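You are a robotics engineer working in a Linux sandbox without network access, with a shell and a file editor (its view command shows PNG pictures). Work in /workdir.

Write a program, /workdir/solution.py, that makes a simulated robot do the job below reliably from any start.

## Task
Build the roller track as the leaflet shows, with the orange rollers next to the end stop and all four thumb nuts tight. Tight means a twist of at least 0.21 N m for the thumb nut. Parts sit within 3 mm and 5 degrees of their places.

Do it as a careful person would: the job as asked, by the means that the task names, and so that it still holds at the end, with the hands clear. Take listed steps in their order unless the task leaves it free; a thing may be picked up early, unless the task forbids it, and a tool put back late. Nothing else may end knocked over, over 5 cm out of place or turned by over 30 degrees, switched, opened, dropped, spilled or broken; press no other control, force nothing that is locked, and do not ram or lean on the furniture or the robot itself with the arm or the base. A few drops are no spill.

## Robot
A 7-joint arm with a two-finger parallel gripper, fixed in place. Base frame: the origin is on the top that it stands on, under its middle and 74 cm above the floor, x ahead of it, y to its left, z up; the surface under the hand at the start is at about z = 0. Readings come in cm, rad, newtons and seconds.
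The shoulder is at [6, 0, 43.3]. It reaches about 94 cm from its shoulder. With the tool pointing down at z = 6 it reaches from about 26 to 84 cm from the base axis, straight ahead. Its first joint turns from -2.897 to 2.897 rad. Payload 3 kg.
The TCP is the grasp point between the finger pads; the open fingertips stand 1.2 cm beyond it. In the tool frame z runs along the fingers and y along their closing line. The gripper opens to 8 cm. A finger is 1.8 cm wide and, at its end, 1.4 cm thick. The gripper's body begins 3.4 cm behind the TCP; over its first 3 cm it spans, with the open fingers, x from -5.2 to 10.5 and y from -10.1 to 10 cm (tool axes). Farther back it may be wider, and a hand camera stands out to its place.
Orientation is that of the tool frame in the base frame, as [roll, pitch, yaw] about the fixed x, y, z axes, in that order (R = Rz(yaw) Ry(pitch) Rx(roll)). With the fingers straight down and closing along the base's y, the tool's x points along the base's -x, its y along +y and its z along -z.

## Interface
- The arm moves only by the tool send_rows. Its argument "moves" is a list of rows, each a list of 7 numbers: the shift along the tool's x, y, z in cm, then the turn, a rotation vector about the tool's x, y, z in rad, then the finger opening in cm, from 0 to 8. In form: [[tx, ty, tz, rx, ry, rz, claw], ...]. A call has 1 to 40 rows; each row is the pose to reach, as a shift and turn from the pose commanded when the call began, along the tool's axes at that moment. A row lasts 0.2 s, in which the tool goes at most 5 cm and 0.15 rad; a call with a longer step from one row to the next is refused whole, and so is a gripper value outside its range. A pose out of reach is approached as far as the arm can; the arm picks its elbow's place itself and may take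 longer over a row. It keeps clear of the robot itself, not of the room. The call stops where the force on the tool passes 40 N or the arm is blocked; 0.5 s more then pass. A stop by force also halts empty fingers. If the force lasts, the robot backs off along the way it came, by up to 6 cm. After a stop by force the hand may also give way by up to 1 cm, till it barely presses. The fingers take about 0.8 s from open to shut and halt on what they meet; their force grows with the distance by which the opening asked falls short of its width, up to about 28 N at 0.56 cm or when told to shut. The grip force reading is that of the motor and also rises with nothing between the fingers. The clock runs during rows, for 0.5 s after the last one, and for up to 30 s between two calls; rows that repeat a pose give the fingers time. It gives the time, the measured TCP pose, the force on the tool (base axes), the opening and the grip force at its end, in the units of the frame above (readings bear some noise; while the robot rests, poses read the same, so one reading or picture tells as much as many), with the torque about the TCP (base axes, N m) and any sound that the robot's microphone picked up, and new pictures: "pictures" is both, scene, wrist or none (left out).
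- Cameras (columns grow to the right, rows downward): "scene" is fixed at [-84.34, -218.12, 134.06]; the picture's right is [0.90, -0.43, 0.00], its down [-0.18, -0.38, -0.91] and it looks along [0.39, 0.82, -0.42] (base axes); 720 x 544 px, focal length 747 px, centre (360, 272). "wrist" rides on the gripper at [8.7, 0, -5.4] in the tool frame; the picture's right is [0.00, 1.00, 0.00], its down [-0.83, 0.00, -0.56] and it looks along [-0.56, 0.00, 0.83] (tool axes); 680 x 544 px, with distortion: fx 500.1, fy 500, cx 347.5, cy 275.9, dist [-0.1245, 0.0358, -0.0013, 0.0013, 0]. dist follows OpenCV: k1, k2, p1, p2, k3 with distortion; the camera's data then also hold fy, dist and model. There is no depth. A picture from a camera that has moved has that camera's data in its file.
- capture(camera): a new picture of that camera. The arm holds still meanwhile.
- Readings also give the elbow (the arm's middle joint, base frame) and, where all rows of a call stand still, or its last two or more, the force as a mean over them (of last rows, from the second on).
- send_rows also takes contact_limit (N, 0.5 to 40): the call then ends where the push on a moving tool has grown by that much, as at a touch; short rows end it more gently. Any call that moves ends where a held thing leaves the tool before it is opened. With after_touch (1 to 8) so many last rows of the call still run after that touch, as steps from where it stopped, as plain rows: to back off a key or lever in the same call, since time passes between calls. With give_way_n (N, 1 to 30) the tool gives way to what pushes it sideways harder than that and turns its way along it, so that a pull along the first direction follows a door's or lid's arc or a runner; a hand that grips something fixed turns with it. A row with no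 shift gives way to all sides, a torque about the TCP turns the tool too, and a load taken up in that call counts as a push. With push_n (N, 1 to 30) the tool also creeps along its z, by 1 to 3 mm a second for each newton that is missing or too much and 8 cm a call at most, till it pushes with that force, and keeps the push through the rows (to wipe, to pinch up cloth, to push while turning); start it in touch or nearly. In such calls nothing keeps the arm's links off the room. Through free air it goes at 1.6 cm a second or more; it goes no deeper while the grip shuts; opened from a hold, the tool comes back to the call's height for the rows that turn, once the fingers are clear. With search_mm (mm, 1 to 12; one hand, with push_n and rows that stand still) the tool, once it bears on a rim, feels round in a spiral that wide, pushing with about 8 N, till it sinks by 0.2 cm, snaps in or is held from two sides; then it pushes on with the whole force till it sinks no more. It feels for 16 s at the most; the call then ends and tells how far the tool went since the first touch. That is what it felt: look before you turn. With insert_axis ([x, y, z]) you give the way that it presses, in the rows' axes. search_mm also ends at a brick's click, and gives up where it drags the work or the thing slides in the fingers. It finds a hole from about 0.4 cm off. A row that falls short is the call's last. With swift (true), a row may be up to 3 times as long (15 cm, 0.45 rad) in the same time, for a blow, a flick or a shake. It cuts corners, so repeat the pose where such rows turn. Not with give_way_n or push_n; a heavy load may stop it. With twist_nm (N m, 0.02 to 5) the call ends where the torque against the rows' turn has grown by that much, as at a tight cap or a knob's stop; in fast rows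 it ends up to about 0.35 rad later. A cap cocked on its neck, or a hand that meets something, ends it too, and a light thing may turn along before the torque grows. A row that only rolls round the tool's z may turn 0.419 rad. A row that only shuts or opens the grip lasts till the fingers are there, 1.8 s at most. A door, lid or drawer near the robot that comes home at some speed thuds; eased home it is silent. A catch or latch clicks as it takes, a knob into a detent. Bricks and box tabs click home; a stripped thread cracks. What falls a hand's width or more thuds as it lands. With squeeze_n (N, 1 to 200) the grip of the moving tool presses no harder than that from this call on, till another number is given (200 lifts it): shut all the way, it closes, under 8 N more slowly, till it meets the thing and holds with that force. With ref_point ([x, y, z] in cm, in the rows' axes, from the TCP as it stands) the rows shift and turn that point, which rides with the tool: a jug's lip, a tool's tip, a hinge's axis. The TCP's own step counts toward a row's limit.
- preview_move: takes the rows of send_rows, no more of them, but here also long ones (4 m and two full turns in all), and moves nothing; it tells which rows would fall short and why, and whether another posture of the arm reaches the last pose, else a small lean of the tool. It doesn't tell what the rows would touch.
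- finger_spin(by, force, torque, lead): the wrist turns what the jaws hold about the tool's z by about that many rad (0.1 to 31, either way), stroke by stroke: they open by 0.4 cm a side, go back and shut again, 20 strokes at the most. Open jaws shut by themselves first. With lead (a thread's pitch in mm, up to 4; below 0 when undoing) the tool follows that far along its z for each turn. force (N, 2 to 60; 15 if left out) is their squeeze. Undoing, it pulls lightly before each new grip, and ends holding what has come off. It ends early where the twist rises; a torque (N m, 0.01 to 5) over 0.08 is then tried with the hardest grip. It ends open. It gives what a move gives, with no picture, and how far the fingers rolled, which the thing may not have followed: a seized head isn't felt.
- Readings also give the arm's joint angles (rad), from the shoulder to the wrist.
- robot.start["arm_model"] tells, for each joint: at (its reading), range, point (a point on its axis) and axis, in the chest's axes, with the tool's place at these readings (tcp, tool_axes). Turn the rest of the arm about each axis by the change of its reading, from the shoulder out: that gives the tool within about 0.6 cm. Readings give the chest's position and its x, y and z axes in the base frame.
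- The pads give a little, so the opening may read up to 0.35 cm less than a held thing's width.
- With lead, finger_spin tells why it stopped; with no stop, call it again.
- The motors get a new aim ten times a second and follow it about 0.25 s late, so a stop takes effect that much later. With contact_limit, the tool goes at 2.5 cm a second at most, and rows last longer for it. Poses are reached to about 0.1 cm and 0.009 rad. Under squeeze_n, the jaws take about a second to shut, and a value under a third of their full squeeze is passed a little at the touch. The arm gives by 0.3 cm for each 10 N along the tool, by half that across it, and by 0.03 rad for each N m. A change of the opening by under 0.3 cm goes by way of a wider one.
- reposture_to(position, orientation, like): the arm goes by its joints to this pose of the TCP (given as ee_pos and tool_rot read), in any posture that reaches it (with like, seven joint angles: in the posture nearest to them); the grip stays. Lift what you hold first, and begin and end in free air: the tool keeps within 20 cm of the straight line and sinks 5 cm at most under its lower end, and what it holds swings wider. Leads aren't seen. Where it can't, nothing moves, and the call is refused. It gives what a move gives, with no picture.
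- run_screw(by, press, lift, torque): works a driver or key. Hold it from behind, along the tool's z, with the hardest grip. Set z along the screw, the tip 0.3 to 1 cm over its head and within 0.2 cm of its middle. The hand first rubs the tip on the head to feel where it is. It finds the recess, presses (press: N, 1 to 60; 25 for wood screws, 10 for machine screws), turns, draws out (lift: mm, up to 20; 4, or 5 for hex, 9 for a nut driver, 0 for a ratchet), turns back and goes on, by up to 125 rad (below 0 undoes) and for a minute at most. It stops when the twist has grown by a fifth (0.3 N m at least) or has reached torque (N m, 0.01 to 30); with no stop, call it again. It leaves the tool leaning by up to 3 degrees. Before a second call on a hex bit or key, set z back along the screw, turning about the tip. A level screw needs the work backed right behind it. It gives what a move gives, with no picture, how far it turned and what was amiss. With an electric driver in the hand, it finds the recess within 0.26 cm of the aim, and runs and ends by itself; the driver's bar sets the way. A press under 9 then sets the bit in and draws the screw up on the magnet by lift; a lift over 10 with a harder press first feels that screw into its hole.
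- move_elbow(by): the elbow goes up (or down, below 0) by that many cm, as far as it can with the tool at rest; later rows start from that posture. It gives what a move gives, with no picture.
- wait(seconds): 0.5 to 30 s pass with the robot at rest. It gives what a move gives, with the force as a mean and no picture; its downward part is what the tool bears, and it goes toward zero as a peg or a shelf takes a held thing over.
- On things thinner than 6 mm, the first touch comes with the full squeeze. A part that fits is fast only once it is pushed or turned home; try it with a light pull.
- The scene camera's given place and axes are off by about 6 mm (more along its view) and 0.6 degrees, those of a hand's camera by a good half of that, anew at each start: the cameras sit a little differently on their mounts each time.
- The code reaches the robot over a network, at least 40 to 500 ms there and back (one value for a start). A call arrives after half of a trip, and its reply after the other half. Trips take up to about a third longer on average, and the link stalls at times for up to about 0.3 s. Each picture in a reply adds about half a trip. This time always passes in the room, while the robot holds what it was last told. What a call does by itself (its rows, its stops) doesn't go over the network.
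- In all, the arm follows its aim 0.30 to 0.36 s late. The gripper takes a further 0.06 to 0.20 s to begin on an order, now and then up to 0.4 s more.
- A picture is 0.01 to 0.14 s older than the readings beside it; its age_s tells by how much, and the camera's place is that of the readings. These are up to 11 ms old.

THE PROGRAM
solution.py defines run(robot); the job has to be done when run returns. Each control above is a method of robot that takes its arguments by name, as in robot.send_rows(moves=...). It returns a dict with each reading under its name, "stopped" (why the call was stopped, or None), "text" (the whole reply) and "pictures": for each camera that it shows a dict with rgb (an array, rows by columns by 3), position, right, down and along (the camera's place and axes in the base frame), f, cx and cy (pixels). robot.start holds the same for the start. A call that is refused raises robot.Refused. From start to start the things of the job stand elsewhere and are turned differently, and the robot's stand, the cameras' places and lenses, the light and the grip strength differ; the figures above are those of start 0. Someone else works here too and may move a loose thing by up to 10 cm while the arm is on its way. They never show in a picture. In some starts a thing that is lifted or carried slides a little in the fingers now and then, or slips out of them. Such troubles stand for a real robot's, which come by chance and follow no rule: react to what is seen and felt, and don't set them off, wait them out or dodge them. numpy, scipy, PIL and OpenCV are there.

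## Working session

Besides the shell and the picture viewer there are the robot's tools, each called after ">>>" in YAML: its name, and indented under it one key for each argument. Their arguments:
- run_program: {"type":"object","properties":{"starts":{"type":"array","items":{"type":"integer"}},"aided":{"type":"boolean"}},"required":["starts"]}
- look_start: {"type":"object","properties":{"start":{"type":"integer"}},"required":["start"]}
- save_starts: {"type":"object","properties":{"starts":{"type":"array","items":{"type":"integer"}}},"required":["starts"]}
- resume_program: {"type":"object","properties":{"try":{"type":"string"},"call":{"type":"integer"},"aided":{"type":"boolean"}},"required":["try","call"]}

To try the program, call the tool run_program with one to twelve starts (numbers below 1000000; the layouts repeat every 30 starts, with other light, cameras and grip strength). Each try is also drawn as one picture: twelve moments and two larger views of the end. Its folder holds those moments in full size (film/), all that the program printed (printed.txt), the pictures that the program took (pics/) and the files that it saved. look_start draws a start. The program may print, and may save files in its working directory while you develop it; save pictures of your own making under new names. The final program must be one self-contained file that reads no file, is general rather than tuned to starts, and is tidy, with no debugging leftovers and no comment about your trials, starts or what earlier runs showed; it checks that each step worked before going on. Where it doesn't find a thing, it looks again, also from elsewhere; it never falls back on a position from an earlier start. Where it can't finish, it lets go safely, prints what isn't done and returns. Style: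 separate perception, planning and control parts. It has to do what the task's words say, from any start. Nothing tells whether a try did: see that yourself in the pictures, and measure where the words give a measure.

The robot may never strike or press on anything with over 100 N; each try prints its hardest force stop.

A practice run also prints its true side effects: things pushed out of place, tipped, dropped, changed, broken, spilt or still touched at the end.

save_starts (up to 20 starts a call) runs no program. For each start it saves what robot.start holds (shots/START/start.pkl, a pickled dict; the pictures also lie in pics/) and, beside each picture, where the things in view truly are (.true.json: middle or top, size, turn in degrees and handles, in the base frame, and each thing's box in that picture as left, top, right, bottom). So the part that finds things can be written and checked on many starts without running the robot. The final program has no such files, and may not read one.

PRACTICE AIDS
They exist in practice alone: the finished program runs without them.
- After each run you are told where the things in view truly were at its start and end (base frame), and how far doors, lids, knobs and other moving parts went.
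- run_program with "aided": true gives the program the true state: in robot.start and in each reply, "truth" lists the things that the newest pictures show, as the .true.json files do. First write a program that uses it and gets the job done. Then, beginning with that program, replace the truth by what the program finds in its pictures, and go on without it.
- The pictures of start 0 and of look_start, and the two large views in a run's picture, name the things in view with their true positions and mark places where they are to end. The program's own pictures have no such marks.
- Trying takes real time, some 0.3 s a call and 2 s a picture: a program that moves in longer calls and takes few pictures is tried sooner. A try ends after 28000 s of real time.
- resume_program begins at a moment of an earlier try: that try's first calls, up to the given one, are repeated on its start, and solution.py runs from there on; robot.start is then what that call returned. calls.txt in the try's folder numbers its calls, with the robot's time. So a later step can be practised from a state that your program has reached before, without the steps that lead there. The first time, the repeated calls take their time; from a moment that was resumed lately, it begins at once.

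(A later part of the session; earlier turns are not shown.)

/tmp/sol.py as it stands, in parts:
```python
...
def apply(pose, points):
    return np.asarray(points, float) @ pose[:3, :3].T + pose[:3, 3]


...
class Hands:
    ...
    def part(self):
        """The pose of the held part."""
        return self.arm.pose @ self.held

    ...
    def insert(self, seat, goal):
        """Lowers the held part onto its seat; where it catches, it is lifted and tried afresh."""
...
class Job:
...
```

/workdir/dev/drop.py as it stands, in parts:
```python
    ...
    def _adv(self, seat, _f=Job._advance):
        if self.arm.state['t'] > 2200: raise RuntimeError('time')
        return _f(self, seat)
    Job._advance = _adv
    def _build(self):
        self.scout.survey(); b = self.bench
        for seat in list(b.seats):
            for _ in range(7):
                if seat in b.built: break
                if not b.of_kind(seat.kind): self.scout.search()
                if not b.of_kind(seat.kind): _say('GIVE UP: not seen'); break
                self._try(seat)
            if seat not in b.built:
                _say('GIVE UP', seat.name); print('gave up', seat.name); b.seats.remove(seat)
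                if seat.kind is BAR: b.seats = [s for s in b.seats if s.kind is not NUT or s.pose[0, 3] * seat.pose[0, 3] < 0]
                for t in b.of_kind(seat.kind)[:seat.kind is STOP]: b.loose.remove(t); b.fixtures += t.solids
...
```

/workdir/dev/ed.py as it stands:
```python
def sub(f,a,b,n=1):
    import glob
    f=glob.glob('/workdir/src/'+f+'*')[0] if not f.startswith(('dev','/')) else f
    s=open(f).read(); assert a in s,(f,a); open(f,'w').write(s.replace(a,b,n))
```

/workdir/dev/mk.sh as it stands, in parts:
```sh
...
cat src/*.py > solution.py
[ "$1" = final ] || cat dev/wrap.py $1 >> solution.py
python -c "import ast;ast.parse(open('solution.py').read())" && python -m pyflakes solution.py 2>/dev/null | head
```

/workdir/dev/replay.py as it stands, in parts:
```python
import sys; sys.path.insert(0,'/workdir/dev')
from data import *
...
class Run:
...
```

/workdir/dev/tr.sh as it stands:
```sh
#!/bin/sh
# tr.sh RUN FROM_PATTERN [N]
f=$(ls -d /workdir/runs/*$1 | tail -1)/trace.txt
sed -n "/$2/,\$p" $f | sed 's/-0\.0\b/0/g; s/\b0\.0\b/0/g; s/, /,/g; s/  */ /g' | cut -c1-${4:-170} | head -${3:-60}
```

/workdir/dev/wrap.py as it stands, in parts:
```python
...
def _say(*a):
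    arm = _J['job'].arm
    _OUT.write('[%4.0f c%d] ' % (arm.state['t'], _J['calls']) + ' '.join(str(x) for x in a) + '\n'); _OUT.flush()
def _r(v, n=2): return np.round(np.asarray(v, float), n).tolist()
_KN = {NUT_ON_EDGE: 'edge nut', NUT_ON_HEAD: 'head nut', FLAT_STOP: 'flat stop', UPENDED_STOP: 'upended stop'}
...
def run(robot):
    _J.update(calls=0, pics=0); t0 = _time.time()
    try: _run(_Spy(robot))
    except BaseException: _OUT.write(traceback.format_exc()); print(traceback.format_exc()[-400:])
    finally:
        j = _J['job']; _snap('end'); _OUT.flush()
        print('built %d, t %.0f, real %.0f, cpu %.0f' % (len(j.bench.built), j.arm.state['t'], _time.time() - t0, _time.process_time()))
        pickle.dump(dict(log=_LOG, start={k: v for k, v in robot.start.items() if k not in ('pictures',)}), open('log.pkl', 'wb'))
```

>>> run_program:
  starts: [32,35,37,38,40,41,44,45,47,51,54,31]
  aided: true

```text
start 32: the program ran to its end; ended at 1023 s after 485 calls; force stops 0; side effects: none; picture: runs/025_start32/film.png
truly, at the start (base frame, cm): steel roller middle [40.5, 69.7, 2.4], turned -90.0 degrees; steel roller middle [40.5, 60.9, 2.4], turned -90.0 degrees; steel roller middle [40.5, 56.4, 2.4], turned -90.0 degrees; steel roller middle [40.5, 52.1, 2.4], turned -90.0 degrees; steel roller middle [40.5, -4.3, 2.4], turned -90.0 degrees; steel roller middle [40.5, -13.1, 2.4], turned -90.0 degrees; steel roller middle [40.5, -17.5, 2.4], turned -90.0 degrees; brake roller middle [40.5, 65.2, 2.4], turned -90.0 degrees; brake roller middle [40.5, -8.8, 2.4], turned -90.0 degrees; red end stop middle [25.5, -9.6, 4.4], turned 0.0 degrees; yellow guide bar middle [19.7, 19.7, 0.9], turned -86.0 degrees; yellow guide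 bar middle [27.7, 21.8, 0.9], turned -92.0 degrees; thumb nut middle [29.6, 75.3, 0.8], turned 91.0 degrees; thumb nut middle [15.7, 55.8, 0.8], turned 95.0 degrees; thumb nut middle [20.6, 54.2, 0.8], turned -5.0 degrees; thumb nut middle [20.5, 47.0, 0.8], turned -34.0 degrees
truly, at the end (base frame, cm): steel roller middle [40.5, 69.7, 2.4], turned -90.0 degrees; steel roller middle [40.5, 60.9, 2.4], turned -90.0 degrees; steel roller middle [40.5, 56.4, 2.4], turned -90.0 degrees; steel roller middle [40.5, 52.1, 2.4], turned -90.0 degrees; steel roller middle [40.5, -4.3, 2.4], turned -90.0 degrees; brake roller middle [40.5, 65.2, 2.4], turned -90.0 degrees; brake roller middle [40.5, -8.8, 2.4], turned -90.0 degrees; red end stop middle [30.6, -9.2, 2.2], turned 0.0 degrees; yellow guide bar middle [48.8, 24.3, 5.9], turned -90.0 degrees; yellow guide bar middle [31.4, 24.5, 5.9], turned -90.0 degrees; thumb nut middle [31.3, 8.3, 8.2], turned -52.0 degrees; thumb nut middle [48.7, 8.3, 8.2], turned -60.0 degrees; thumb nut middle [48.7, 40.5, 8.2], turned -89.0 degrees; thumb nut middle [31.3, 40.5, 8.2], turned 102.0 degrees; track leaflet middle [63.8, 22.5, 13.3], turned -90.0 degrees
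Trouble with the end stop in its slot: the end stop slipped out of the fingers.
Trouble with the end stop in its slot: the hand cannot get at any end stop.
Trouble with the end stop in its slot: the hand cannot get at any end stop.
Trouble with the end stop in its slot: the hand cannot get at any end stop.
Trouble with the end stop in its slot: the hand cannot get at any end stop.
Trouble with the end stop in its slot: the hand cannot get at any end stop.
Trouble with the end stop in its slot: the hand cannot get at any end stop.
gave up end stop in its slot
Trouble with the guide bar on the far rail: the guide bar slipped out of the fingers.
Trouble with the thumb nut on the left far stud: the thumb nut slipped out of the fingers.
Trouble with the thumb nut on the left near stud: the arm does not reach a pose.
Trouble with the thumb nut on the left near stud: the thumb nut slipped out of the fingers.
Trouble with the thumb nut on the left near stud: the thumb nut slipped out of the fingers.
The roller track is built.
built 6, t 1023, real 1314, cpu 144

start 35: the simulator could not run this start; take another

start 37: the program ran to its end; ended at 1102 s after 579 calls; force stops 0; side effects: none; picture: runs/025_start37/film.png
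truly, at the start (base frame, cm): steel roller middle [40.5, 34.7, 2.4], turned -90.0 degrees; steel roller middle [40.5, 25.9, 2.4], turned -90.0 degrees; steel roller middle [40.5, 21.4, 2.4], turned -90.0 degrees; steel roller middle [40.5, 17.1, 2.4], turned -90.0 degrees; steel roller middle [40.5, -39.3, 2.4], turned -90.0 degrees; steel roller middle [40.5, -48.1, 2.4], turned -90.0 degrees; steel roller middle [40.5, -52.5, 2.4], turned -90.0 degrees; brake roller middle [40.5, 30.2, 2.4], turned -90.0 degrees; brake roller middle [40.5, -43.8, 2.4], turned -90.0 degrees; red end stop middle [25.5, -44.6, 4.4], turned 0.0 degrees; yellow guide bar middle [17.7, -4.6, 0.9], turned -89.0 degrees; yellow guide bar middle [23.8, -14.2, 0.9], turned -87.0 degrees; thumb nut middle [25.1, 26.7, 0.8], turned -176.0 degrees; thumb nut middle [37.3, 9.9, 0.8], turned -173.0 degrees; track leaflet middle [61.4, -8.7, 13.3], turned -92.0 degrees
truly, at the end (base frame, cm): steel roller middle [40.5, 34.7, 2.4], turned -90.0 degrees; steel roller middle [40.5, 25.9, 2.4], turned -90.0 degrees; steel roller middle [40.5, 21.4, 2.4], turned -90.0 degrees; steel roller middle [40.5, 17.1, 2.4], turned -90.0 degrees; steel roller middle [40.5, -39.5, 2.4], turned -90.0 degrees; steel roller middle [40.5, -48.2, 2.4], turned -90.0 degrees; steel roller middle [40.5, -52.5, 2.4], turned -90.0 degrees; brake roller middle [40.5, 30.2, 2.4], turned -90.0 degrees; brake roller middle [40.5, -43.9, 2.4], turned 90.0 degrees; red end stop middle [24.6, -54.5, 1.8], turned 75.0 degrees; yellow guide bar middle [31.4, -10.7, 5.9], turned -90.0 degrees; yellow guide bar middle [48.7, -10.6, 5.9], turned -90.0 degrees; thumb nut middle [48.7, -26.7, 8.2], turned -107.0 degrees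; thumb nut middle [31.3, 5.5, 8.2], turned -75.0 degrees; thumb nut middle [31.3, -26.7, 8.2], turned 91.0 degrees; track leaflet middle [63.7, -8.7, 13.3], turned -90.0 degrees
Trouble with the end stop in its slot: the end stop slipped out of the fingers.
Trouble with the end stop in its slot: the end stop has moved.
Trouble with the end stop in its slot: the end stop is not where it was.
Trouble with the end stop in its slot: the end stop is not where it was.
gave up end stop in its slot
Trouble with the thumb nut on the left far stud: the thumb nut slipped out of the fingers.
Trouble with the thumb nut on the left far stud: the thumb nut slipped out of the fingers.
Trouble with the thumb nut on the left far stud: the thumb nut slipped out of the fingers.
Trouble with the thumb nut on the right far stud: the thumb nut slipped out of the fingers.
Trouble with the thumb nut on the right far stud: the thumb nut slipped out of the fingers.
Trouble with the thumb nut on the right near stud: the thumb nut slipped out of the fingers.
Trouble with the thumb nut on the right near stud: the thumb nut slipped out of the fingers.
The roller track is built.
built 6, t 1102, real 1575, cpu 216

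start 38: the program ran to its end; ended at 693 s after 420 calls; force stops 1, the hardest at 40 N; side effects: none; picture: runs/025_start38/film.png
truly, at the start (base frame, cm): steel roller middle [40.5, 59.7, 2.4], turned -90.0 degrees; steel roller middle [40.5, 50.9, 2.4], turned -90.0 degrees; steel roller middle [40.5, 46.3, 2.4], turned -90.0 degrees; steel roller middle [40.5, 42.1, 2.4], turned -90.0 degrees; steel roller middle [40.5, -14.3, 2.4], turned -90.0 degrees; steel roller middle [40.5, -23.1, 2.4], turned -90.0 degrees; steel roller middle [40.5, -27.5, 2.4], turned -90.0 degrees; brake roller middle [40.5, 55.1, 2.4], turned -90.0 degrees; brake roller middle [40.5, -18.9, 2.4], turned -90.0 degrees; red end stop middle [25.5, -19.6, 4.4], turned 0.0 degrees; yellow guide bar middle [17.6, 8.1, 0.9], turned -97.0 degrees; yellow guide bar middle [28.1, 16.1, 0.9], turned -92.0 degrees; thumb nut middle [19.7, 50.4, 0.8], turned -22.0 degrees; thumb nut middle [16.3, 40.7, 0.8], turned -94.0 degrees; track leaflet middle [62.4, 16.2, 13.3], turned -89.0 degrees
truly, at the end (base frame, cm): steel roller middle [40.5, 50.9, 2.4], turned -90.0 degrees; steel roller middle [40.5, 46.3, 2.4], turned -90.0 degrees; steel roller middle [40.5, 42.1, 2.4], turned -90.0 degrees; steel roller middle [40.5, -14.3, 2.4], turned -90.0 degrees; steel roller middle [40.5, -23.1, 2.4], turned -90.0 degrees; steel roller middle [40.5, -27.5, 2.4], turned -90.0 degrees; brake roller middle [40.5, -18.9, 2.4], turned -90.0 degrees; red end stop middle [40.1, -7.3, 5.8], turned -90.0 degrees; yellow guide bar middle [31.2, 14.5, 5.9], turned -90.0 degrees; yellow guide bar middle [48.6, 14.4, 5.9], turned -90.0 degrees; thumb nut middle [48.7,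 -1.7, 8.2], turned 164.0 degrees; thumb nut middle [31.3, 30.5, 8.2], turned -1.0 degrees; thumb nut middle [31.3, -1.7, 8.2], turned -36.0 degrees; thumb nut middle [48.7, 30.5, 8.2], turned -179.0 degrees; track leaflet middle [63.8, 16.2, 13.3], turned -90.0 degrees
Trouble with the end stop in its slot: the end stop slipped out of the fingers.
Trouble with the guide bar on the far rail: the guide bar slipped out of the fingers.
Trouble with the thumb nut on the left far stud: the thumb nut slipped out of the fingers.
Trouble with the thumb nut on the left far stud: the thumb nut slipped out of the fingers.
Trouble with the thumb nut on the left near stud: the thumb nut slipped out of the fingers.
The roller track is built.
built 7, t 692, real 935, cpu 74

start 40: the program ran to its end; ended at 1376 s after 715 calls; force stops 0; side effects: none; picture: runs/025_start40/film.png
truly, at the start (base frame, cm): steel roller middle [40.5, 34.7, 2.4], turned -90.0 degrees; steel roller middle [40.5, 25.9, 2.4], turned -90.0 degrees; steel roller middle [40.5, 21.4, 2.4], turned -90.0 degrees; steel roller middle [40.5, 17.1, 2.4], turned -90.0 degrees; steel roller middle [40.5, -39.3, 2.4], turned -90.0 degrees; steel roller middle [40.5, -48.1, 2.4], turned -90.0 degrees; steel roller middle [40.5, -52.5, 2.4], turned -90.0 degrees; brake roller middle [40.5, 30.2, 2.4], turned -90.0 degrees; brake roller middle [40.5, -43.8, 2.4], turned -90.0 degrees; red end stop middle [25.5, -44.6, 4.4], turned 0.0 degrees; yellow guide bar middle [18.4, -14.9, 0.9], turned -84.0 degrees; yellow guide bar middle [25.6, -13.3, 0.9], turned -88.0 degrees; thumb nut middle [27.0, 36.8, 0.8], turned 169.0 degrees; thumb nut middle [35.8, 1.0, 0.8], turned -109.0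 degrees; track leaflet middle [61.3, -12.9, 13.3], turned -91.0 degrees
truly, at the end (base frame, cm): steel roller middle [40.5, 25.9, 2.4], turned -90.0 degrees; steel roller middle [40.5, 21.4, 2.4], turned -90.0 degrees; steel roller middle [40.5, 17.0, 2.4], turned -90.0 degrees; steel roller middle [40.5, -39.3, 2.4], turned -90.0 degrees; steel roller middle [40.5, -48.1, 2.4], turned -90.0 degrees; steel roller middle [40.9, -52.6, 2.4], turned -90.0 degrees; brake roller middle [40.5, 30.2, 2.4], turned -90.0 degrees; brake roller middle [40.5, -43.8, 2.4], turned -90.0 degrees; red end stop middle [40.1, -32.3, 5.8], turned -90.0 degrees; yellow guide bar middle [48.7, -10.7, 5.9], turned -90.0 degrees; yellow guide bar middle [31.3, -10.5, 5.9], turned -90.0 degrees; thumb nut middle [48.7, 5.5, 8.2], turned -43.0 degrees; thumb nut middle [48.7, -26.7, 8.2], turned -32.0 degrees; thumb nut middle [31.3, 5.5, 8.2], turned 104.0 degrees; track leaflet middle [63.9, -12.9, 13.3], turned -90.0 degrees
Trouble with the end stop in its slot: the end stop slipped out of the fingers.
Trouble with the end stop in its slot: the end stop slipped out of the fingers.
Trouble with the end stop in its slot: the end stop is not where it was.
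Trouble with the guide bar on the far rail: the guide bar slipped out of the fingers.
Trouble with the guide bar on the far rail: the guide bar slipped out of the fingers.
Trouble with the guide bar on the near rail: the guide bar slipped out of the fingers.
Trouble with the thumb nut on the left far stud: the thumb nut slipped out of the fingers.
Trouble with the thumb nut on the left far stud: the thumb nut slipped out of the fingers.
Trouble with the thumb nut on the left far stud: the thumb nut slipped out of the fingers.
Trouble with the thumb nut on the left far stud: the thumb nut slipped out of the fingers.
Trouble with the thumb nut on the right far stud: the thumb nut slipped out of the fingers.
Trouble with the thumb nut on the right near stud: the hand cannot get at any thumb nut.
Trouble with the thumb nut on the right near stud: the hand cannot get at any thumb nut.
Trouble with the thumb nut on the right near stud: the hand cannot get at any thumb nut.
Trouble with the thumb nut on the right near stud: the hand cannot get at any thumb nut.
Trouble with the thumb nut on the right near stud: the hand cannot get at any thumb nut.
Trouble with the thumb nut on the right near stud: the hand cannot get at any thumb nut.
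Trouble with the thumb nut on the right near stud: the hand cannot get at any thumb nut.
gave up thumb nut on the right near stud
The roller track is built.
built 6, t 1376, real 1753, cpu 194

start 41: the program ran to its end; ended at 1101 s after 555 calls; force stops 0; side effects: none; picture: runs/025_start41/film.png
truly, at the start (base frame, cm): steel roller middle [40.5, 49.7, 2.4], turned -90.0 degrees; steel roller middle [40.5, 40.9, 2.4], turned -90.0 degrees; steel roller middle [40.5, 36.3, 2.4], turned -90.0 degrees; steel roller middle [40.5, 32.1, 2.4], turned -90.0 degrees; steel roller middle [40.5, -24.3, 2.4], turned -90.0 degrees; steel roller middle [40.5, -33.1, 2.4], turned -90.0 degrees; steel roller middle [40.5, -37.5, 2.4], turned -90.0 degrees; brake roller middle [40.5, 45.1, 2.4], turned -90.0 degrees; brake roller middle [40.5, -28.9, 2.4], turned -90.0 degrees; red end stop middle [25.5, -29.6, 4.4], turned 0.0 degrees; yellow guide bar middle [19.8, 9.7, 0.9], turned -87.0 degrees; yellow guide bar middle [27.0, 3.1, 0.9], turned -84.0 degrees; thumb nut middle [27.8, 38.0, 0.8], turned 74.0 degrees; thumb nut middle [23.0, 33.5, 0.8], turned 88.0 degrees; track leaflet middle [61.6, 4.4, 13.3], turned -89.0 degrees
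truly, at the end (base frame, cm): steel roller middle [40.5, -24.3, 2.4], turned -90.0 degrees; steel roller middle [40.5, -33.1, 2.4], turned -90.0 degrees; steel roller middle [40.5, -37.5, 2.4], turned -90.0 degrees; brake roller middle [40.5, -28.9, 2.4], turned -90.0 degrees; red end stop middle [40.0, -17.3, 5.8], turned -90.0 degrees; yellow guide bar middle [48.7, 4.4, 5.9], turned -90.0 degrees; yellow guide bar middle [31.3, 4.5, 5.9], turned -90.0 degrees; thumb nut middle [31.3, -11.7, 8.2], turned -89.0 degrees; thumb nut middle [48.7, -11.7, 8.2], turned 163.0 degrees; track leaflet middle [63.6, 4.4, 13.3], turned -90.0 degrees
Trouble with the end stop in its slot: the end stop slipped out of the fingers.
Trouble with the guide bar on the far rail: the arm does not reach a pose.
Trouble with the guide bar on the near rail: the arm does not reach a pose.
Trouble with the thumb nut on the left far stud: the thumb nut slipped out of the fingers.
Trouble with the thumb nut on the right far stud: the thumb nut slipped out of the fingers.
Trouble with the thumb nut on the right far stud: the thumb nut slipped out of the fingers.
Trouble with the thumb nut on the right far stud: the thumb nut slipped out of the fingers.
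Trouble with the thumb nut on the right far stud: the thumb nut slipped out of the fingers.
The roller track is built.
built 7, t 1101, real 1347, cpu 112

start 44: the program ran to its end; ended at 989 s after 583 calls; force stops 0; side effects: none; picture: runs/025_start44/film.png
truly, at the start (base frame, cm): steel roller middle [77.9, 20.6, 2.4], turned -135.0 degrees; steel roller middle [71.7, 14.4, 2.4], turned -135.0 degrees; steel roller middle [68.5, 11.2, 2.4], turned -135.0 degrees; steel roller middle [65.5, 8.2, 2.4], turned -135.0 degrees; steel roller middle [25.6, -31.7, 2.4], turned -135.0 degrees; steel roller middle [19.3, -37.9, 2.4], turned -135.0 degrees; steel roller middle [16.2, -41.0, 2.4], turned -135.0 degrees; brake roller middle [74.7, 17.4, 2.4], turned -135.0 degrees; brake roller middle [22.4, -34.9, 2.4], turned -135.0 degrees; red end stop middle [11.2, -24.8, 4.4], turned -45.0 degrees; yellow guide bar middle [31.5, 3.5, 0.9], turned -133.0 degrees; yellow guide bar middle [33.2, -3.9, 0.9], turned -140.0 degrees; thumb nut middle [53.0, 30.1, 0.8], turned 4.0 degrees; thumb nut middle [58.9, 20.1, 0.8], turned 135.0 degrees; thumb nut middle [53.8, 13.7, 0.8], turned -49.0 degrees; thumb nut middle [49.7, 22.4, 0.8], turned -90.0 degrees
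truly, at the end (base frame, cm): steel roller middle [25.6, -31.7, 2.4], turned -135.0 degrees; steel roller middle [19.3, -37.9, 2.4], turned -135.0 degrees; steel roller middle [16.2, -41.0, 2.4], turned -135.0 degrees; brake roller middle [22.4, -34.9, 2.4], turned -135.0 degrees; red end stop middle [30.3, -26.4, 5.8], turned -135.0 degrees; yellow guide bar middle [51.7, -17.3, 5.9], turned -135.0 degrees; yellow guide bar middle [39.4, -4.9, 5.9], turned -135.0 degrees; thumb nut middle [28.0, -16.3, 8.2], turned 154.0 degrees; thumb nut middle [40.3, -28.6, 8.2], turned 133.0 degrees; track leaflet middle [63.5, -26.7, 13.3], turned -135.0 degrees
Trouble with the end stop in its slot: the end stop slipped out of the fingers.
Trouble with the end stop in its slot: the end stop does not go onto its seat.
Trouble with the guide bar on the far rail: the guide bar slipped out of the fingers.
Trouble with the guide bar on the far rail: the guide bar slipped out of the fingers.
Trouble with the thumb nut on the left near stud: the thumb nut slipped out of the fingers.
Trouble with the thumb nut on the left near stud: the thumb nut slipped out of the fingers.
Trouble with the thumb nut on the left near stud: the thumb nut slipped out of the fingers.
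Trouble with the thumb nut on the left near stud: the thumb nut slipped out of the fingers.
The roller track is built.
built 7, t 989, real 1352, cpu 115

start 45: the program ran to its end; ended at 1183 s after 556 calls; force stops 0; side effects: none; picture: runs/025_start45/film.png
truly, at the start (base frame, cm): steel roller middle [40.5, 44.7, 2.4], turned -90.0 degrees; steel roller middle [40.5, 35.9, 2.4], turned -90.0 degrees; steel roller middle [40.5, 31.4, 2.4], turned -90.0 degrees; steel roller middle [40.5, 27.1, 2.4], turned -90.0 degrees; steel roller middle [40.5, -29.3, 2.4], turned -90.0 degrees; steel roller middle [40.5, -38.1, 2.4], turned -90.0 degrees; steel roller middle [40.5, -42.5, 2.4], turned -90.0 degrees; brake roller middle [40.5, 40.2, 2.4], turned -90.0 degrees; brake roller middle [40.5, -33.8, 2.4], turned -90.0 degrees; red end stop middle [25.5, -34.6, 4.4], turned 0.0 degrees; yellow guide bar middle [16.0, 6.4, 0.9], turned -86.0 degrees; yellow guide bar middle [24.2, -0.5, 0.9], turned -85.0 degrees; thumb nut middle [27.5, 38.3, 0.8], turned 115.0 degrees; thumb nut middle [27.2, 29.3, 0.8], turned 102.0 degrees; track leaflet middle [60.7, -0.4, 13.3], turned -91.0 degrees
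truly, at the end (base frame, cm): steel roller middle [40.5, 44.7, 2.4], turned -90.0 degrees; steel roller middle [40.5, 35.9, 2.4], turned -90.0 degrees; steel roller middle [40.5, 31.4, 2.4], turned -90.0 degrees; steel roller middle [40.5, 27.1, 2.4], turned -90.0 degrees; steel roller middle [40.5, -29.3, 2.4], turned -90.0 degrees; steel roller middle [40.5, -38.1, 2.4], turned -90.0 degrees; steel roller middle [40.5, -42.5, 2.4], turned -90.0 degrees; brake roller middle [40.5, 40.2, 2.4], turned -90.0 degrees; brake roller middle [40.5, -33.8, 2.4], turned -90.0 degrees; red end stop middle [40.0, -22.3, 5.8], turned -90.0 degrees; yellow guide bar middle [48.8, -0.7, 5.9], turned -90.0 degrees; yellow guide bar middle [28.6, -0.9, 1.1], turned -89.0 degrees; thumb nut middle [48.7, 15.5, 8.2], turned -40.0 degrees; thumb nut middle [48.7, -16.7, 8.2], turned -26.0 degrees; thumb nut middle [20.0, 34.4, 0.8], turned 88.0 degrees; thumb nut middle [31.3, 15.5, 8.2], turned -32.0 degrees
Trouble with the end stop in its slot: the arm does not reach a pose.
Trouble with the guide bar on the far rail: the guide bar slipped out of the fingers.
Trouble with the guide bar on the far rail: the guide bar slipped out of the fingers.
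Trouble with the guide bar on the far rail: the guide bar slipped out of the fingers.
gave up guide bar on the near rail
gave up thumb nut on the right near stud
n.py", line 2305, in run
    try: _run(_Spy(robot))
         ~~~~^^^^^^^^^^^^^
  File "solution.py", line 2197, in run
    job.build()
    ~~~~~~~~~^^
  File "solution.py", line 2362, in _build
    _say('GIVE UP', seat.name); print('gave up', seat.name); b.seats.remove(seat)
                                                             ~~~~~~~~~~~~~~^^^^^^
ValueError: list.remove(x): x not in list

built 5, t 1183, real 1704, cpu 301

start 47: the program ran to its end; ended at 1587 s after 887 calls; force stops 1, the hardest at 40 N; side effects: none; picture: runs/025_start47/film.png
truly, at the start (base frame, cm): steel roller middle [40.5, 44.7, 2.4], turned -90.0 degrees; steel roller middle [40.5, 35.9, 2.4], turned -90.0 degrees; steel roller middle [40.5, 31.4, 2.4], turned -90.0 degrees; steel roller middle [40.5, 27.1, 2.4], turned -90.0 degrees; steel roller middle [40.5, -29.3, 2.4], turned -90.0 degrees; steel roller middle [40.5, -38.1, 2.4], turned -90.0 degrees; steel roller middle [40.5, -42.5, 2.4], turned -90.0 degrees; brake roller middle [40.5, 40.2, 2.4], turned -90.0 degrees; brake roller middle [40.5, -33.8, 2.4], turned -90.0 degrees; red end stop middle [25.5, -34.6, 4.4], turned 0.0 degrees; yellow guide bar middle [15.8, -4.5, 0.9], turned -91.0 degrees; yellow guide bar middle [21.7, -3.3, 0.9], turned -93.0 degrees; thumb nut middle [28.4, 29.7, 0.8], turned 97.0 degrees; track leaflet middle [62.5, 0.0, 13.3], turned -90.0 degrees
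truly, at the end (base frame, cm): steel roller middle [40.5, 44.7, 2.4], turned -90.0 degrees; steel roller middle [40.5, 35.9, 2.4], turned -90.0 degrees; steel roller middle [40.5, 31.4, 2.4], turned -90.0 degrees; steel roller middle [40.5, 27.1, 2.4], turned -90.0 degrees; steel roller middle [40.5, -29.3, 2.4], turned -90.0 degrees; steel roller middle [40.9, -38.1, 2.4], turned -90.0 degrees; steel roller middle [40.5, -42.5, 2.4], turned -90.0 degrees; brake roller middle [40.5, 40.2, 2.4], turned -90.0 degrees; brake roller middle [40.5, -33.8, 2.4], turned -90.0 degrees; red end stop middle [25.1, -42.6, 2.0], turned 88.0 degrees; yellow guide bar middle [48.8, -0.6, 5.9], turned -90.0 degrees; yellow guide bar middle [31.3, -0.6, 5.9], turned -90.0 degrees; thumb nut middle [26.0, 31.4, 0.8], turned 85.0 degrees; thumb nut middle [31.3, 15.5, 8.2], turned -148.0 degrees; thumb nut middle [45.7, 20.8, 1.1], turned -154.0 degrees; thumb nut middle [48.7, 15.5, 8.2], turned 44.0 degrees
Trouble with the end stop in its slot: the arm does not reach a pose.
Trouble with the end stop in its slot: the end stop is not where it was.
Trouble with the end stop in its slot: the end stop slipped out of the fingers.
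Trouble with the end stop in its slot: the end stop does not go onto its seat.
Trouble with the end stop in its slot: the end stop does not go onto its seat.
Trouble with the end stop in its slot: the end stop does not go onto its seat.
Trouble with the end stop in its slot: the end stop is not where it was.
gave up end stop in its slot
Trouble with the guide bar on the far rail: the guide bar slipped out of the fingers.
Trouble with the guide bar on the far rail: the guide bar slipped out of the fingers.
Trouble with the thumb nut on the left far stud: the arm does not reach a pose.
Trouble with the thumb nut on the left far stud: the thumb nut slipped out of the fingers.
Trouble with the thumb nut on the left far stud: the thumb nut slipped out of the fingers.
Trouble with the thumb nut on the left far stud: the thumb nut slipped out of the fingers.
Trouble with the thumb nut on the right far stud: the thumb nut slipped out of the fingers.
Trouble with the thumb nut on the right far stud: the thumb nut slipped out of the fingers.
Trouble with the thumb nut on the right far stud: the thumb nut slipped out of the fingers.
Trouble with the thumb nut on the right far stud: the thumb nut slipped out of the fingers.
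Trouble with the thumb nut on the right far stud: the thumb nut slipped out of the fingers.
gave up thumb nut on the right far stud
Trouble with the thumb nut on the right near stud: the hand cannot get at any thumb nut.
Trouble with the thumb nut on the right near stud: the hand cannot get at any thumb nut.
Trouble with the thumb nut on the right near stud: the hand cannot get at any thumb nut.
Trouble with the thumb nut on the right near stud: the hand cannot get at any thumb nut.
Trouble with the thumb nut on the right near stud: the hand cannot get at any thumb nut.
Trouble with the thumb nut on the right near stud: the hand cannot get at any thumb nut.
gave up thumb nut on the right near stud
The roller track is built.
built 4, t 1587, real 1959, cpu 237

start 51: the program ran to its end; ended at 1150 s after 657 calls; force stops 0; side effects: none; picture: runs/025_start51/film.png
truly, at the start (base frame, cm): steel roller middle [40.5, 44.7, 2.4], turned -90.0 degrees; steel roller middle [40.5, 35.9, 2.4], turned -90.0 degrees; steel roller middle [40.5, 31.3, 2.4], turned -90.0 degrees; steel roller middle [40.5, 27.1, 2.4], turned -90.0 degrees; steel roller middle [40.5, -29.3, 2.4], turned -90.0 degrees; steel roller middle [40.5, -38.1, 2.4], turned -90.0 degrees; steel roller middle [40.5, -42.5, 2.4], turned -90.0 degrees; brake roller middle [40.5, 40.1, 2.4], turned -90.0 degrees; brake roller middle [40.5, -33.9, 2.4], turned -90.0 degrees; red end stop middle [25.5, -34.6, 4.4], turned 0.0 degrees; yellow guide bar middle [18.5, 9.9, 0.9], turned -88.0 degrees; yellow guide bar middle [25.4, -4.2, 0.9], turned -86.0 degrees; thumb nut middle [35.6, 21.5, 0.8], turned -40.0 degrees; thumb nut middle [27.4, 25.3, 0.8], turned 93.0 degrees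; track leaflet middle [62.1, -0.2, 13.3], turned -90.0 degrees
truly, at the end (base frame, cm): steel roller middle [40.5, 44.7, 2.4], turned -90.0 degrees; steel roller middle [40.5, 35.9, 2.4], turned -90.0 degrees; steel roller middle [40.5, 31.3, 2.4], turned -90.0 degrees; steel roller middle [40.5, 27.1, 2.4], turned -90.0 degrees; steel roller middle [40.5, -29.3, 2.4], turned -90.0 degrees; steel roller middle [40.5, -38.1, 2.4], turned -90.0 degrees; steel roller middle [40.5, -42.5, 2.4], turned -90.0 degrees; brake roller middle [40.5, 40.1, 2.4], turned -90.0 degrees; brake roller middle [40.5, -33.9, 2.4], turned -90.0 degrees; red end stop middle [40.1, -22.3, 5.8], turned -90.0 degrees; yellow guide bar middle [48.7, -0.6, 5.9], turned -90.0 degrees; yellow guide bar middle [31.2, -0.6, 5.9], turned -90.0 degrees; thumb nut middle [48.7, -16.7, 8.2], turned -120.0 degrees; thumb nut middle [31.3, 15.5, 8.2], turned -45.0 degrees; thumb nut middle [48.7, 15.5, 8.2], turned -152.0 degrees; thumb nut middle [26.7, 36.7, 0.8], turned -157.0 degrees
Trouble with the end stop in its slot: the end stop slipped out of the fingers.
Trouble with the guide bar on the near rail: the guide bar slipped out of the fingers.
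Trouble with the thumb nut on the left near stud: the thumb nut slipped out of the fingers.
Trouble with the thumb nut on the left near stud: the thumb nut slipped out of the fingers.
Trouble with the thumb nut on the left near stud: the thumb nut slipped out of the fingers.
Trouble with the thumb nut on the right near stud: the thumb nut has slid too far in the fingers.
Trouble with the thumb nut on the right near stud: the thumb nut has slid too far in the fingers.
Trouble with the thumb nut on the right near stud: the arm does not reach a pose.
Trouble with the thumb nut on the right near stud: the thumb nut is not where it was.
Trouble with the thumb nut on the right near stud: the thumb nut has slid too far in the fingers.
Trouble with the thumb nut on the right near stud: the thumb nut has slid too far in the fingers.
gave up thumb nut on the right near stud
The roller track is built.
built 6, t 1150, real 1443, cpu 138

start 54: the program ran to its end; ended at 1408 s after 641 calls; force stops 0; side effects: none; picture: runs/025_start54/film.png
truly, at the start (base frame, cm): steel roller middle [40.5, 69.7, 2.4], turned -90.0 degrees; steel roller middle [40.5, 60.9, 2.4], turned -90.0 degrees; steel roller middle [40.5, 56.4, 2.4], turned -90.0 degrees; steel roller middle [40.5, 52.1, 2.4], turned -90.0 degrees; steel roller middle [40.5, -4.3, 2.4], turned -90.0 degrees; steel roller middle [40.5, -13.1, 2.4], turned -90.0 degrees; steel roller middle [40.5, -17.5, 2.4], turned -90.0 degrees; brake roller middle [40.5, 65.2, 2.4], turned -90.0 degrees; brake roller middle [40.5, -8.8, 2.4], turned -90.0 degrees; red end stop middle [25.5, -9.6, 4.4], turned 0.0 degrees; yellow guide bar middle [17.6, 25.0, 0.9], turned -89.0 degrees; yellow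 guide bar middle [27.9, 22.5, 0.9], turned -89.0 degrees; thumb nut middle [17.7, 66.1, 0.8], turned 158.0 degrees; thumb nut middle [16.3, 49.7, 0.8], turned 81.0 degrees; thumb nut middle [20.3, 57.0, 0.8], turned 173.0 degrees; thumb nut middle [35.0, 47.1, 0.8], turned 96.0 degrees
truly, at the end (base frame, cm): steel roller middle [40.5, 69.7, 2.4], turned -90.0 degrees; steel roller middle [40.5, 60.9, 2.4], turned -90.0 degrees; steel roller middle [40.5, 56.4, 2.4], turned -90.0 degrees; steel roller middle [40.5, 52.1, 2.4], turned -90.0 degrees; steel roller middle [40.5, -4.3, 2.4], turned -90.0 degrees; steel roller middle [40.5, -13.1, 2.4], turned -90.0 degrees; brake roller middle [40.5, 65.2, 2.4], turned -90.0 degrees; brake roller middle [40.5, -8.8, 2.4], turned -90.0 degrees; yellow guide bar middle [42.5, 24.4, 1.7], turned -95.0 degrees; yellow guide bar middle [31.3, 24.5, 5.9], turned -90.0 degrees; thumb nut middle [48.7, 8.3, 8.2], turned 3.0 degrees; thumb nut middle [12.3, 42.0, 0.8], turned 83.0 degrees; thumb nut middle [48.7, 40.5, 8.2], turned 28.0 degrees; thumb nut middle [32.3, 49.5, 1.3], turned -1.0 degrees; track leaflet middle [63.7, 20.5, 13.3], turned -90.0 degrees
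 of the fingers.
Trouble with the end stop in its slot: the end stop is not where it was.
Trouble with the end stop in its slot: the end stop is not where it was.
Trouble with the end stop in its slot: the end stop is not where it was.
Trouble with the end stop in its slot: the end stop is not where it was.
gave up end stop in its slot
Trouble with the guide bar on the far rail: the guide bar slipped out of the fingers.
Trouble with the guide bar on the far rail: the guide bar is not where it was.
Trouble with the guide bar on the far rail: the guide bar is not where it was.
Trouble with the guide bar on the far rail: the guide bar is not where it was.
Trouble with the guide bar on the far rail: the guide bar is not where it was.
Trouble with the guide bar on the far rail: the guide bar is not where it was.
gave up guide bar on the far rail
Trouble with the guide bar on the near rail: the guide bar is not where it was.
Trouble with the thumb nut on the left far stud: the thumb nut is not where it was.
Trouble with the thumb nut on the right far stud: the thumb nut slipped out of the fingers.
Trouble with the thumb nut on the left near stud: the thumb nut slipped out of the fingers.
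Trouble with the thumb nut on the left near stud: the thumb nut slipped out of the fingers.
Trouble with the thumb nut on the left near stud: the hand cannot get at any thumb nut.
Trouble with the thumb nut on the left near stud: the hand cannot get at any thumb nut.
Trouble with the thumb nut on the left near stud: the hand cannot get at any thumb nut.
Trouble with the thumb nut on the left near stud: the hand cannot get at any thumb nut.
Trouble with the thumb nut on the left near stud: the hand cannot get at any thumb nut.
gave up thumb nut on the left near stud
Trouble with the thumb nut on the right near stud: the hand cannot get at any thumb nut.
Trouble with the thumb nut on the right near stud: the hand cannot get at any thumb nut.
Trouble with the thumb nut on the right near stud: the hand cannot get at any thumb nut.
Trouble with the thumb nut on the right near stud: the hand cannot get at any thumb nut.
Trouble with the thumb nut on the right near stud: the hand cannot get at any thumb nut.
Trouble with the thumb nut on the right near stud: the hand cannot get at any thumb nut.
Trouble with the thumb nut on the right near stud: the hand cannot get at any thumb nut.
gave up thumb nut on the right near stud
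The roller track is built.
built 3, t 1408, real 1863, cpu 302

start 31: the program ran to its end; ended at 822 s after 465 calls; force stops 0; side effects: none; picture: runs/025_start31/film.png
truly, at the start (base frame, cm): steel roller middle [40.5, 69.7, 2.4], turned -90.0 degrees; steel roller middle [40.5, 60.9, 2.4], turned -90.0 degrees; steel roller middle [40.5, 56.3, 2.4], turned -90.0 degrees; steel roller middle [40.5, 52.1, 2.4], turned -90.0 degrees; steel roller middle [40.5, -4.3, 2.4], turned -90.0 degrees; steel roller middle [40.5, -13.1, 2.4], turned -90.0 degrees; steel roller middle [40.5, -17.5, 2.4], turned -90.0 degrees; brake roller middle [40.5, 65.1, 2.4], turned -90.0 degrees; brake roller middle [40.5, -8.9, 2.4], turned -90.0 degrees; red end stop middle [25.5, -9.6, 4.4], turned 0.0 degrees; yellow guide bar middle [16.8, 19.6, 0.9], turned -98.0 degrees; yellow guide bar middle [27.8, 25.6, 0.9], turned -91.0 degrees; thumb nut middle [22.9, 72.8, 0.8], turned -152.0 degrees; thumb nut middle [24.8, 65.9, 0.8], turned 26.0 degrees; thumb nut middle [28.2, 60.4, 0.8], turned 55.0 degrees; thumb nut middle [22.0, 47.6, 0.8], turned -59.0 degrees
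truly, at the end (base frame, cm): steel roller middle [40.5, 69.7, 2.4], turned -90.0 degrees; steel roller middle [40.5, 60.9, 2.4], turned -90.0 degrees; steel roller middle [40.5, 56.3, 2.4], turned -90.0 degrees; steel roller middle [40.5, 52.1, 2.4], turned -90.0 degrees; steel roller middle [40.5, -4.3, 2.4], turned -90.0 degrees; steel roller middle [40.5, -13.1, 2.4], turned -90.0 degrees; steel roller middle [40.5, -17.5, 2.4], turned -90.0 degrees; brake roller middle [40.5, 65.1, 2.4], turned -90.0 degrees; brake roller middle [40.5, -8.9, 2.4], turned -90.0 degrees; red end stop middle [39.9, 2.7, 5.8], turned 90.0 degrees; yellow guide bar middle [48.6, 24.5, 5.9], turned -90.0 degrees; yellow guide bar middle [31.3, 24.4, 5.9], turned -90.0 degrees; thumb nut middle [34.9, 58.6, 1.9], turned 176.0 degrees; thumb nut middle [48.7, 8.3, 8.2], turned -131.0 degrees; thumb nut middle [48.7, 40.5, 8.2], turned -163.0 degrees; thumb nut middle [46.1, 41.2, 1.9], turned 97.0 degrees
Trouble with the end stop in its slot: the end stop slipped out of the fingers.
Trouble with the guide bar on the near rail: the guide bar slipped out of the fingers.
Trouble with the guide bar on the near rail: the guide bar slipped out of the fingers.
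Trouble with the thumb nut on the left far stud: the thumb nut slipped out of the fingers.
Trouble with the thumb nut on the left far stud: the thumb nut slipped out of the fingers.
Trouble with the thumb nut on the left far stud: the thumb nut slipped out of the fingers.
Trouble with the thumb nut on the left far stud: the thumb nut slipped out of the fingers.
Trouble with the thumb nut on the left far stud: the thumb nut slipped out of the fingers.
Trouble with the thumb nut on the left far stud: the thumb nut slipped out of the fingers.
Trouble with the thumb nut on the left near stud: the hand cannot get at any thumb nut.
Trouble with the thumb nut on the left near stud: the hand cannot get at any thumb nut.
Trouble with the thumb nut on the left near stud: the hand cannot get at any thumb nut.
Trouble with the thumb nut on the left near stud: the hand cannot get at any thumb nut.
Trouble with the thumb nut on the left near stud: the hand cannot get at any thumb nut.
Trouble with the thumb nut on the left near stud: the hand cannot get at any thumb nut.
Trouble with the thumb nut on the left near stud: the hand cannot get at any thumb nut.
gave up thumb nut on the left near stud
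Trouble with the thumb nut on the right near stud: the hand cannot get at any thumb nut.
Trouble with the thumb nut on the right near stud: the hand cannot get at any thumb nut.
Trouble with the thumb nut on the right near stud: the hand cannot get at any thumb nut.
Trouble with the thumb nut on the right near stud: the hand cannot get at any thumb nut.
Trouble with the thumb nut on the right near stud: the hand cannot get at any thumb nut.
Trouble with the thumb nut on the right near stud: the hand cannot get at any thumb nut.
Trouble with the thumb nut on the right near stud: the hand cannot get at any thumb nut.
gave up thumb nut on the right near stud
The roller track is built.
built 5, t 822, real 1182, cpu 151
```

```bash
cd /workdir && python - <<'EOF'
import sys; sys.path.insert(0,'/workdir/dev')
from ed import sub
sub('dev/wrap.py',"def _r(v, n=2)","_print = print\ndef print(*a):\n    _say('PRINT', *a)\n    if a[0].startswith('Stopped'): _print(a[0][:120])\ndef _r(v, n=2)")
sub('dev/wrap.py',"print(traceback.format_exc()[-400:])","_print(traceback.format_exc()[-200:])")
sub('dev/wrap.py',"print('built %d","_print('built %d")
sub('dev/drop.py',"""            for _ in range(7):
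                if seat in b.built: break""","""            if seat not in b.seats: continue
            for _ in range(8):
                if seat in b.built or _J.pop('stuck', 0): break""")
sub('dev/drop.py',"""        return _f(self, seat)
    Job._advance""","""        try: return _f(self, seat)
        except Trouble as e: _J['stuck'] = 'cannot get at' in str(e); raise
    Job._advance""")
EOF
cat > dev/slips.py <<'EOF'
import sys; sys.path.insert(0,'/workdir/dev')
from replay import *
KEY={'steel':'steel','orange':'brake','end':'stop','guide':'bar','thumb':'nut'}
rows={}
for d in sorted(sum([glob.glob('/workdir/runs/'+p) for p in sys.argv[1:]],[])):
    try: r=Run(d)
    except Exception: continue
    for i,sn in enumerate(r.snaps):
        if sn['tag']=='trouble' and 'slipped' in sn['what']:
            key=KEY[sn['what'].split()[1]]; part=(sn['pose']@sn['held'])[:3,3]
            known=[t[1][:3,3] for t in sn['loose']+list(sn['built'].values())]
            got=None
            for n in range(sn['pics']+1,sn['pics']+25):
                if n in r.pics and r.pics[n]['truth']:
                    c=[t for t in r.pics[n]['truth'] if key in t['name'] and all(np.linalg.norm(apply(r.base,t['centre'])-k)>.8 for k in known)]
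                    if c: got=c[0]; break
            s='%s p%d h%.0f '%(d.split('start')[1],sn['pics'],part[2])
            if got:
                p=apply(r.base,got['centre']); s+='(%.0f,%.0f,%.1f) d%.0f t%d'%(*p,np.linalg.norm(p[:2]-part[:2]),got['tilt'])
                nx=[x for x in r.snaps[i:] if x['tag'] in('advance','end')][0]
                f=[t for t in nx['loose'] if np.linalg.norm(t[1][:3,3]-p)<1.5]
                s+=' ='+(f[0][0][:4]+'%.2f'%f[0][2] if f else 'MISS')
            rows.setdefault(key,[]).append(s)
for k,v in rows.items(): print(k,len(v)); print(' | '.join(v))
EOF
python dev/slips.py '025*'
```

```text
stop 12
31 p19 h12 (-10,-31,3.6) d0 t0 =end 0.99 | 32 p19 h13 (-9,-34,2.2) d3 t58 =end 0.94 | 37 p19 h10 (-10,-34,3.2) d2 t81 =flat0.91 | 38 p19 h9 (-14,-34,4.2) d0 t0 =end 1.00 | 40 p19 h10 (-10,-30,3.3) d4 t85 =flat0.99 | 40 p24 h14 (-15,-32,2.5) d2 t87 =flat1.00 | 41 p18 h9 (-14,-34,4.2) d0 t0 =end 1.00 | 44 p19 h11 (-14,-34,4.2) d0 t0 =end 1.00 | 47 p18 h9 (-15,-41,2.1) d7 t80 =flat0.68 | 47 p26 h3 (-14,-42,1.9) d1 t85 =flat0.99 | 51 p18 h9 (-15,-34,4.3) d0 t0 =end 0.99 | 54 p19 h10 (-11,-33,2.6) d2 t84 =flat0.94
bar 16
31 p39 h8 (-14,1,0.7) d0 t0 =guid1.00 | 31 p47 h8 (-14,1,0.7) d0 t0 =guid1.00 | 32 p49 h9 (-13,-4,2.6) d7 t0 =guid0.83 | 38 p33 h2 (-15,2,0.7) d0 t0 =guid1.00 | 40 p57 h11 (-20,-4,0.8) d5 t180 =guid1.00 | 40 p64 h4 (-20,-4,0.8) d0 t180 =guid1.00 | 40 p77 h10 (-14,-3,0.8) d0 t0 =guid0.96 | 44 p57 h10 (9,0,5.7) d0 t0 =guid0.81 | 44 p64 h10 (9,0,5.7) d0 t0 =guid0.76 | 45 p32 h7 (-16,-0,0.8) d0 t0 =guid1.00 | 45 p40 h11 (-11,-0,1.0) d1 t90 =MISS | 45 p100 h9 (-15,13,0.8) d5 t0 =guid1.00 | 47 p96 h4 (-22,-7,0.8) d0 t0 =guid1.00 | 47 p104 h4 (-24,-7,0.8) d0 t0 =guid1.00 | 51 p49 h4 (-14,-4,0.8) d0 t0 =guid0.99 | 54 p112 h11 (3,-0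,1.5) d5 t0 =guid0.73
nut 48
31 p60 h7 (-5,34,1.7) d8 t90 =MISS | 31 p68 h9 (-5,34,1.7) d23 t90 =MISS | 31 p76 h9 (-5,34,1.7) d7 t90 =MISS | 31 p84 h6 (-5,34,1.7) d4 t90 =MISS | 31 p91 h2 (-5,34,1.7) d7 t90 =MISS | 31 p99 h9 (-5,34,1.7) d6 t90 =MISS | 32 p70 h10 (-19,30,0.7) d0 t0 =thum0.94 | 32 p92 h9 (-18,22,0.7) d3 t0 =thum0.95 | 32 p100 h9 (-24,37,0.7) d26 t0 =thum1.00 | 37 p55 h4 (-15,37,0.6) d0 t0 =thum0.97 | 37 p63 h10 (-20,37,0.6) d0 t0 =thum0.98 | 37 p71 h10 (9,16,8.0) d0 t0 =thum0.98 | 37 p80 h6 (-20,37,0.6) d0 t0 =thum0.97 | 37 p88 h10 (-20,37,0.6) d0 t0 =thum0.94 | 37 p118 h10 (-14,41,0.6) d0 t0 =thum0.98 | 37 p126 h9 (-3,2,0.6) d10 t0 =thum0.98 | 38 p59 h4 (-24,26,0.6) d0 t0 =thum0.97 | 38 p66 h2 (-13,33,0.6) d0 t0 =thum0.93 | 38 p82 h9 (-11,26,0.6) d6 t0 =thum0.92 | 40 p109 h8 (-1,30,1.8) d8 t90 =MISS | 40 p116 h4 (-1,30,1.8) d23 t90 =MISS | 40 p124 h8 (-1,30,1.8) d23 t90 =MISS | 40 p132 h8 (-1,30,1.8) d23 t90 =MISS | 40 p155 h5 (-1,30,1.8) d17 t90 =MISS | 41 p57 h4 (-31,26,0.6) d0 t0 =thum0.94 | 41 p69 h4 (-23,44,0.6) d0 t0 =thum0.97 | 41 p77 h10 (-23,44,0.6) d0 t0 =thum0.95 | 41 p85 h9 (-15,18,0.6) d10 t0 =thum0.99 | 41 p93 h9 (-30,34,0.9) d25 t42 =head0.78 | 44 p93 h4 (-13,31,0.6) d0 t0 =thum0.92 | 44 p101 h9 (-13,32,0.6) d0 t0 =thum0.95 | 44 p109 h10 (-12,31,0.6) d4 t0 =thum0.95 | 44 p117 h9 (-12,28,0.6) d1 t0 =thum0.98 | 47 p129 h10 (6,21,1.0) d5 t42 =head0.71 | 47 p137 h9 (0,22,0.7) d7 t0 =thum0.96 | 47 p145 h9 (0,22,0.7) d0 t0 =thum0.99 | 47 p157 h11 (-0,2,0.7) d0 t0 =thum1.00 | 47 p171 h4 (-17,47,0.7) d0 t0 =thum0.99 | 47 p179 h10 (-13,39,0.7) d10 t0 =thum0.98 | 47 p187 h9 (-27,31,0.7) d22 t0 =thum1.00 | 47 p195 h13 (0,11,0.7) d17 t0 =thum1.00 | 51 p70 h9 (-14,20,0.7) d6 t180 =thum0.90 | 51 p78 h4 (-28,30,0.7) d0 t0 =thum0.93 | 51 p86 h11 (-25,30,0.7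) d9 t0 =thum0.98 | 51 p119 h3 (-14,32,0.7) d0 t180 =thum0.94 | 54 p152 h10 (-14,38,0.6) d18 t0 =thum1.00 | 54 p164 h8 (-28,18,0.6) d23 t0 =MISS | 54 p172 h7 (-28,18,0.6) d21 t0 =MISS
```

```bash
cd /workdir && for s in 32 37 54; do echo == $s; sh dev/tr.sh 025_start$s 'DROP' 200 150 | sed '/ADVANCE guide/,$d' | grep -v 'search\|steer\|ADVANCE\|let go' | head -14; done
```

```text
== 32
[ 150 c61] DROP
[ 153 c62] !! move Slipped the end stop slipped out of the fingers
[ 318 c131] add end sto [-9.33,-33.64,2.2] y-1.57 s0.94 tilt [0,-0.84] err [0.07,-0.01,0.02] TILT 58
[ 318 c131] INSPECT []
[ 318 c131] !! _advance Trouble the hand cannot get at any end stop
[ 318 c131] !! _advance Trouble the hand cannot get at any end stop
[ 318 c131] !! _advance Trouble the hand cannot get at any end stop
[ 318 c131] !! _advance Trouble the hand cannot get at any end stop
[ 318 c131] !! _advance Trouble the hand cannot get at any end stop
[ 318 c131] !! _advance Trouble the hand cannot get at any end stop
[ 318 c131] GIVE UP end stop in its slot
== 37
[ 113 c51] DROP
[ 117 c52] !! move Slipped the end stop slipped out of the fingers
[ 128 c61] add flat st [-10.33,-33.86,3.25] y1.25 s0.91 tilt [0.07,0] err [0.09,-0.05,0.04] TILT 81
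[ 128 c61] INSPECT []
[ 128 c61] drag flat st [-10.33,-33.86,3.25] y1.25 s0.91 tilt [0.07,0] [-10.36,-33.96,4.74] [-4.5,-15.0,0]
[ 150 c64] again True p23 d [-0.88,-0.03,-0.04,0,0] s0.66 err [-0.15,-0.89,-0.06] TILT 81
[ 150 c64] !! drag Trouble the end stop has moved
[ 154 c66] drag flat st [-10.57,-34.71,3.14] y1.25 s0.91 tilt [0.07,0] [-9.35,-31.02,4.93] [-4.5,-15.0,0]
[ 156 c69] again True p24 d [0.32,0.04,-0.04,0,0] s0.67 err [-0.08,-0.58,-0.08] TILT 81
[ 160 c71] creep True left [0,0.11,-0.79] F [0,1.3,0.6] T [-0.02,0.02,0.01]
[ 164 c74] press True [0.9,1.1,8.1]
[ 176 c76] creep False left [0,-0.04,0.17] F [-0.7,-0.4,0.3] T [0.03,0.03,-0.01]
[ 198 c90] add flat st [-11.58,-38.75,2.86] y1.25 s0.98 tilt [0.16,0] err [0.04,0.06,0.16] TILT 90
[ 198 c90] drag flat st [-11.58,-38.75,2.86] y1.25 s0.98 tilt [0.16,0] [-12.89,-42.72,3.71] [-6.0,-9.0,0]
== 54
[ 132 c54] DROP
[ 135 c55] !! move Slipped the end stop slipped out of the fingers
[ 152 c66] add flat st [-11.17,-33.26,2.62] y-1.57 s0.94 err [0.02,-0.03,0.02] TILT 84
[ 152 c66] INSPECT []
[ 152 c66] drag flat st [-11.17,-33.26,2.62] y-1.57 s0.94 [-11.17,-40.77,4.31] [-1.0,-15.0,0]
[ 179 c72] again True p23 d [0.09,0.03,0.02,0,0] s0.70 err [0.05,-0.12,0.04] TILT 84
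[ 186 c77] creep True left [-0.04,-0.24,-0.66] F [-0.4,0.1,0.4] T [0.05,-0.02,0.01]
[ 190 c80] press True [-2.5,1.9,8.8]
[ 202 c82] creep False left [-0.03,-0.02,0.15] F [0,0.9,0.3] T [0.03,0.03,-0.02]
[ 230 c98] add flat st [-11.74,-34.74,2.76] y-1.43 s0.98 err [0.05,-0.01,0.16] TILT 86
[ 230 c98] drag flat st [-11.74,-34.74,2.76] y-1.43 s0.98 [-11.89,-34.73,4.55] [0,-15.0,0]
[ 251 c101] again True p27 d [0.01,0.08,-0.04,0,0] s0.82 err [0.14,-0.01,0.12] TILT 86
[ 258 c105] creep True left [-0.33,-0.16,-0.42] F [-0.3,0.6,1.2] T [-0.02,-0.02,0]
[ 261 c107] press True [-0.8,0.7,8.1]
```

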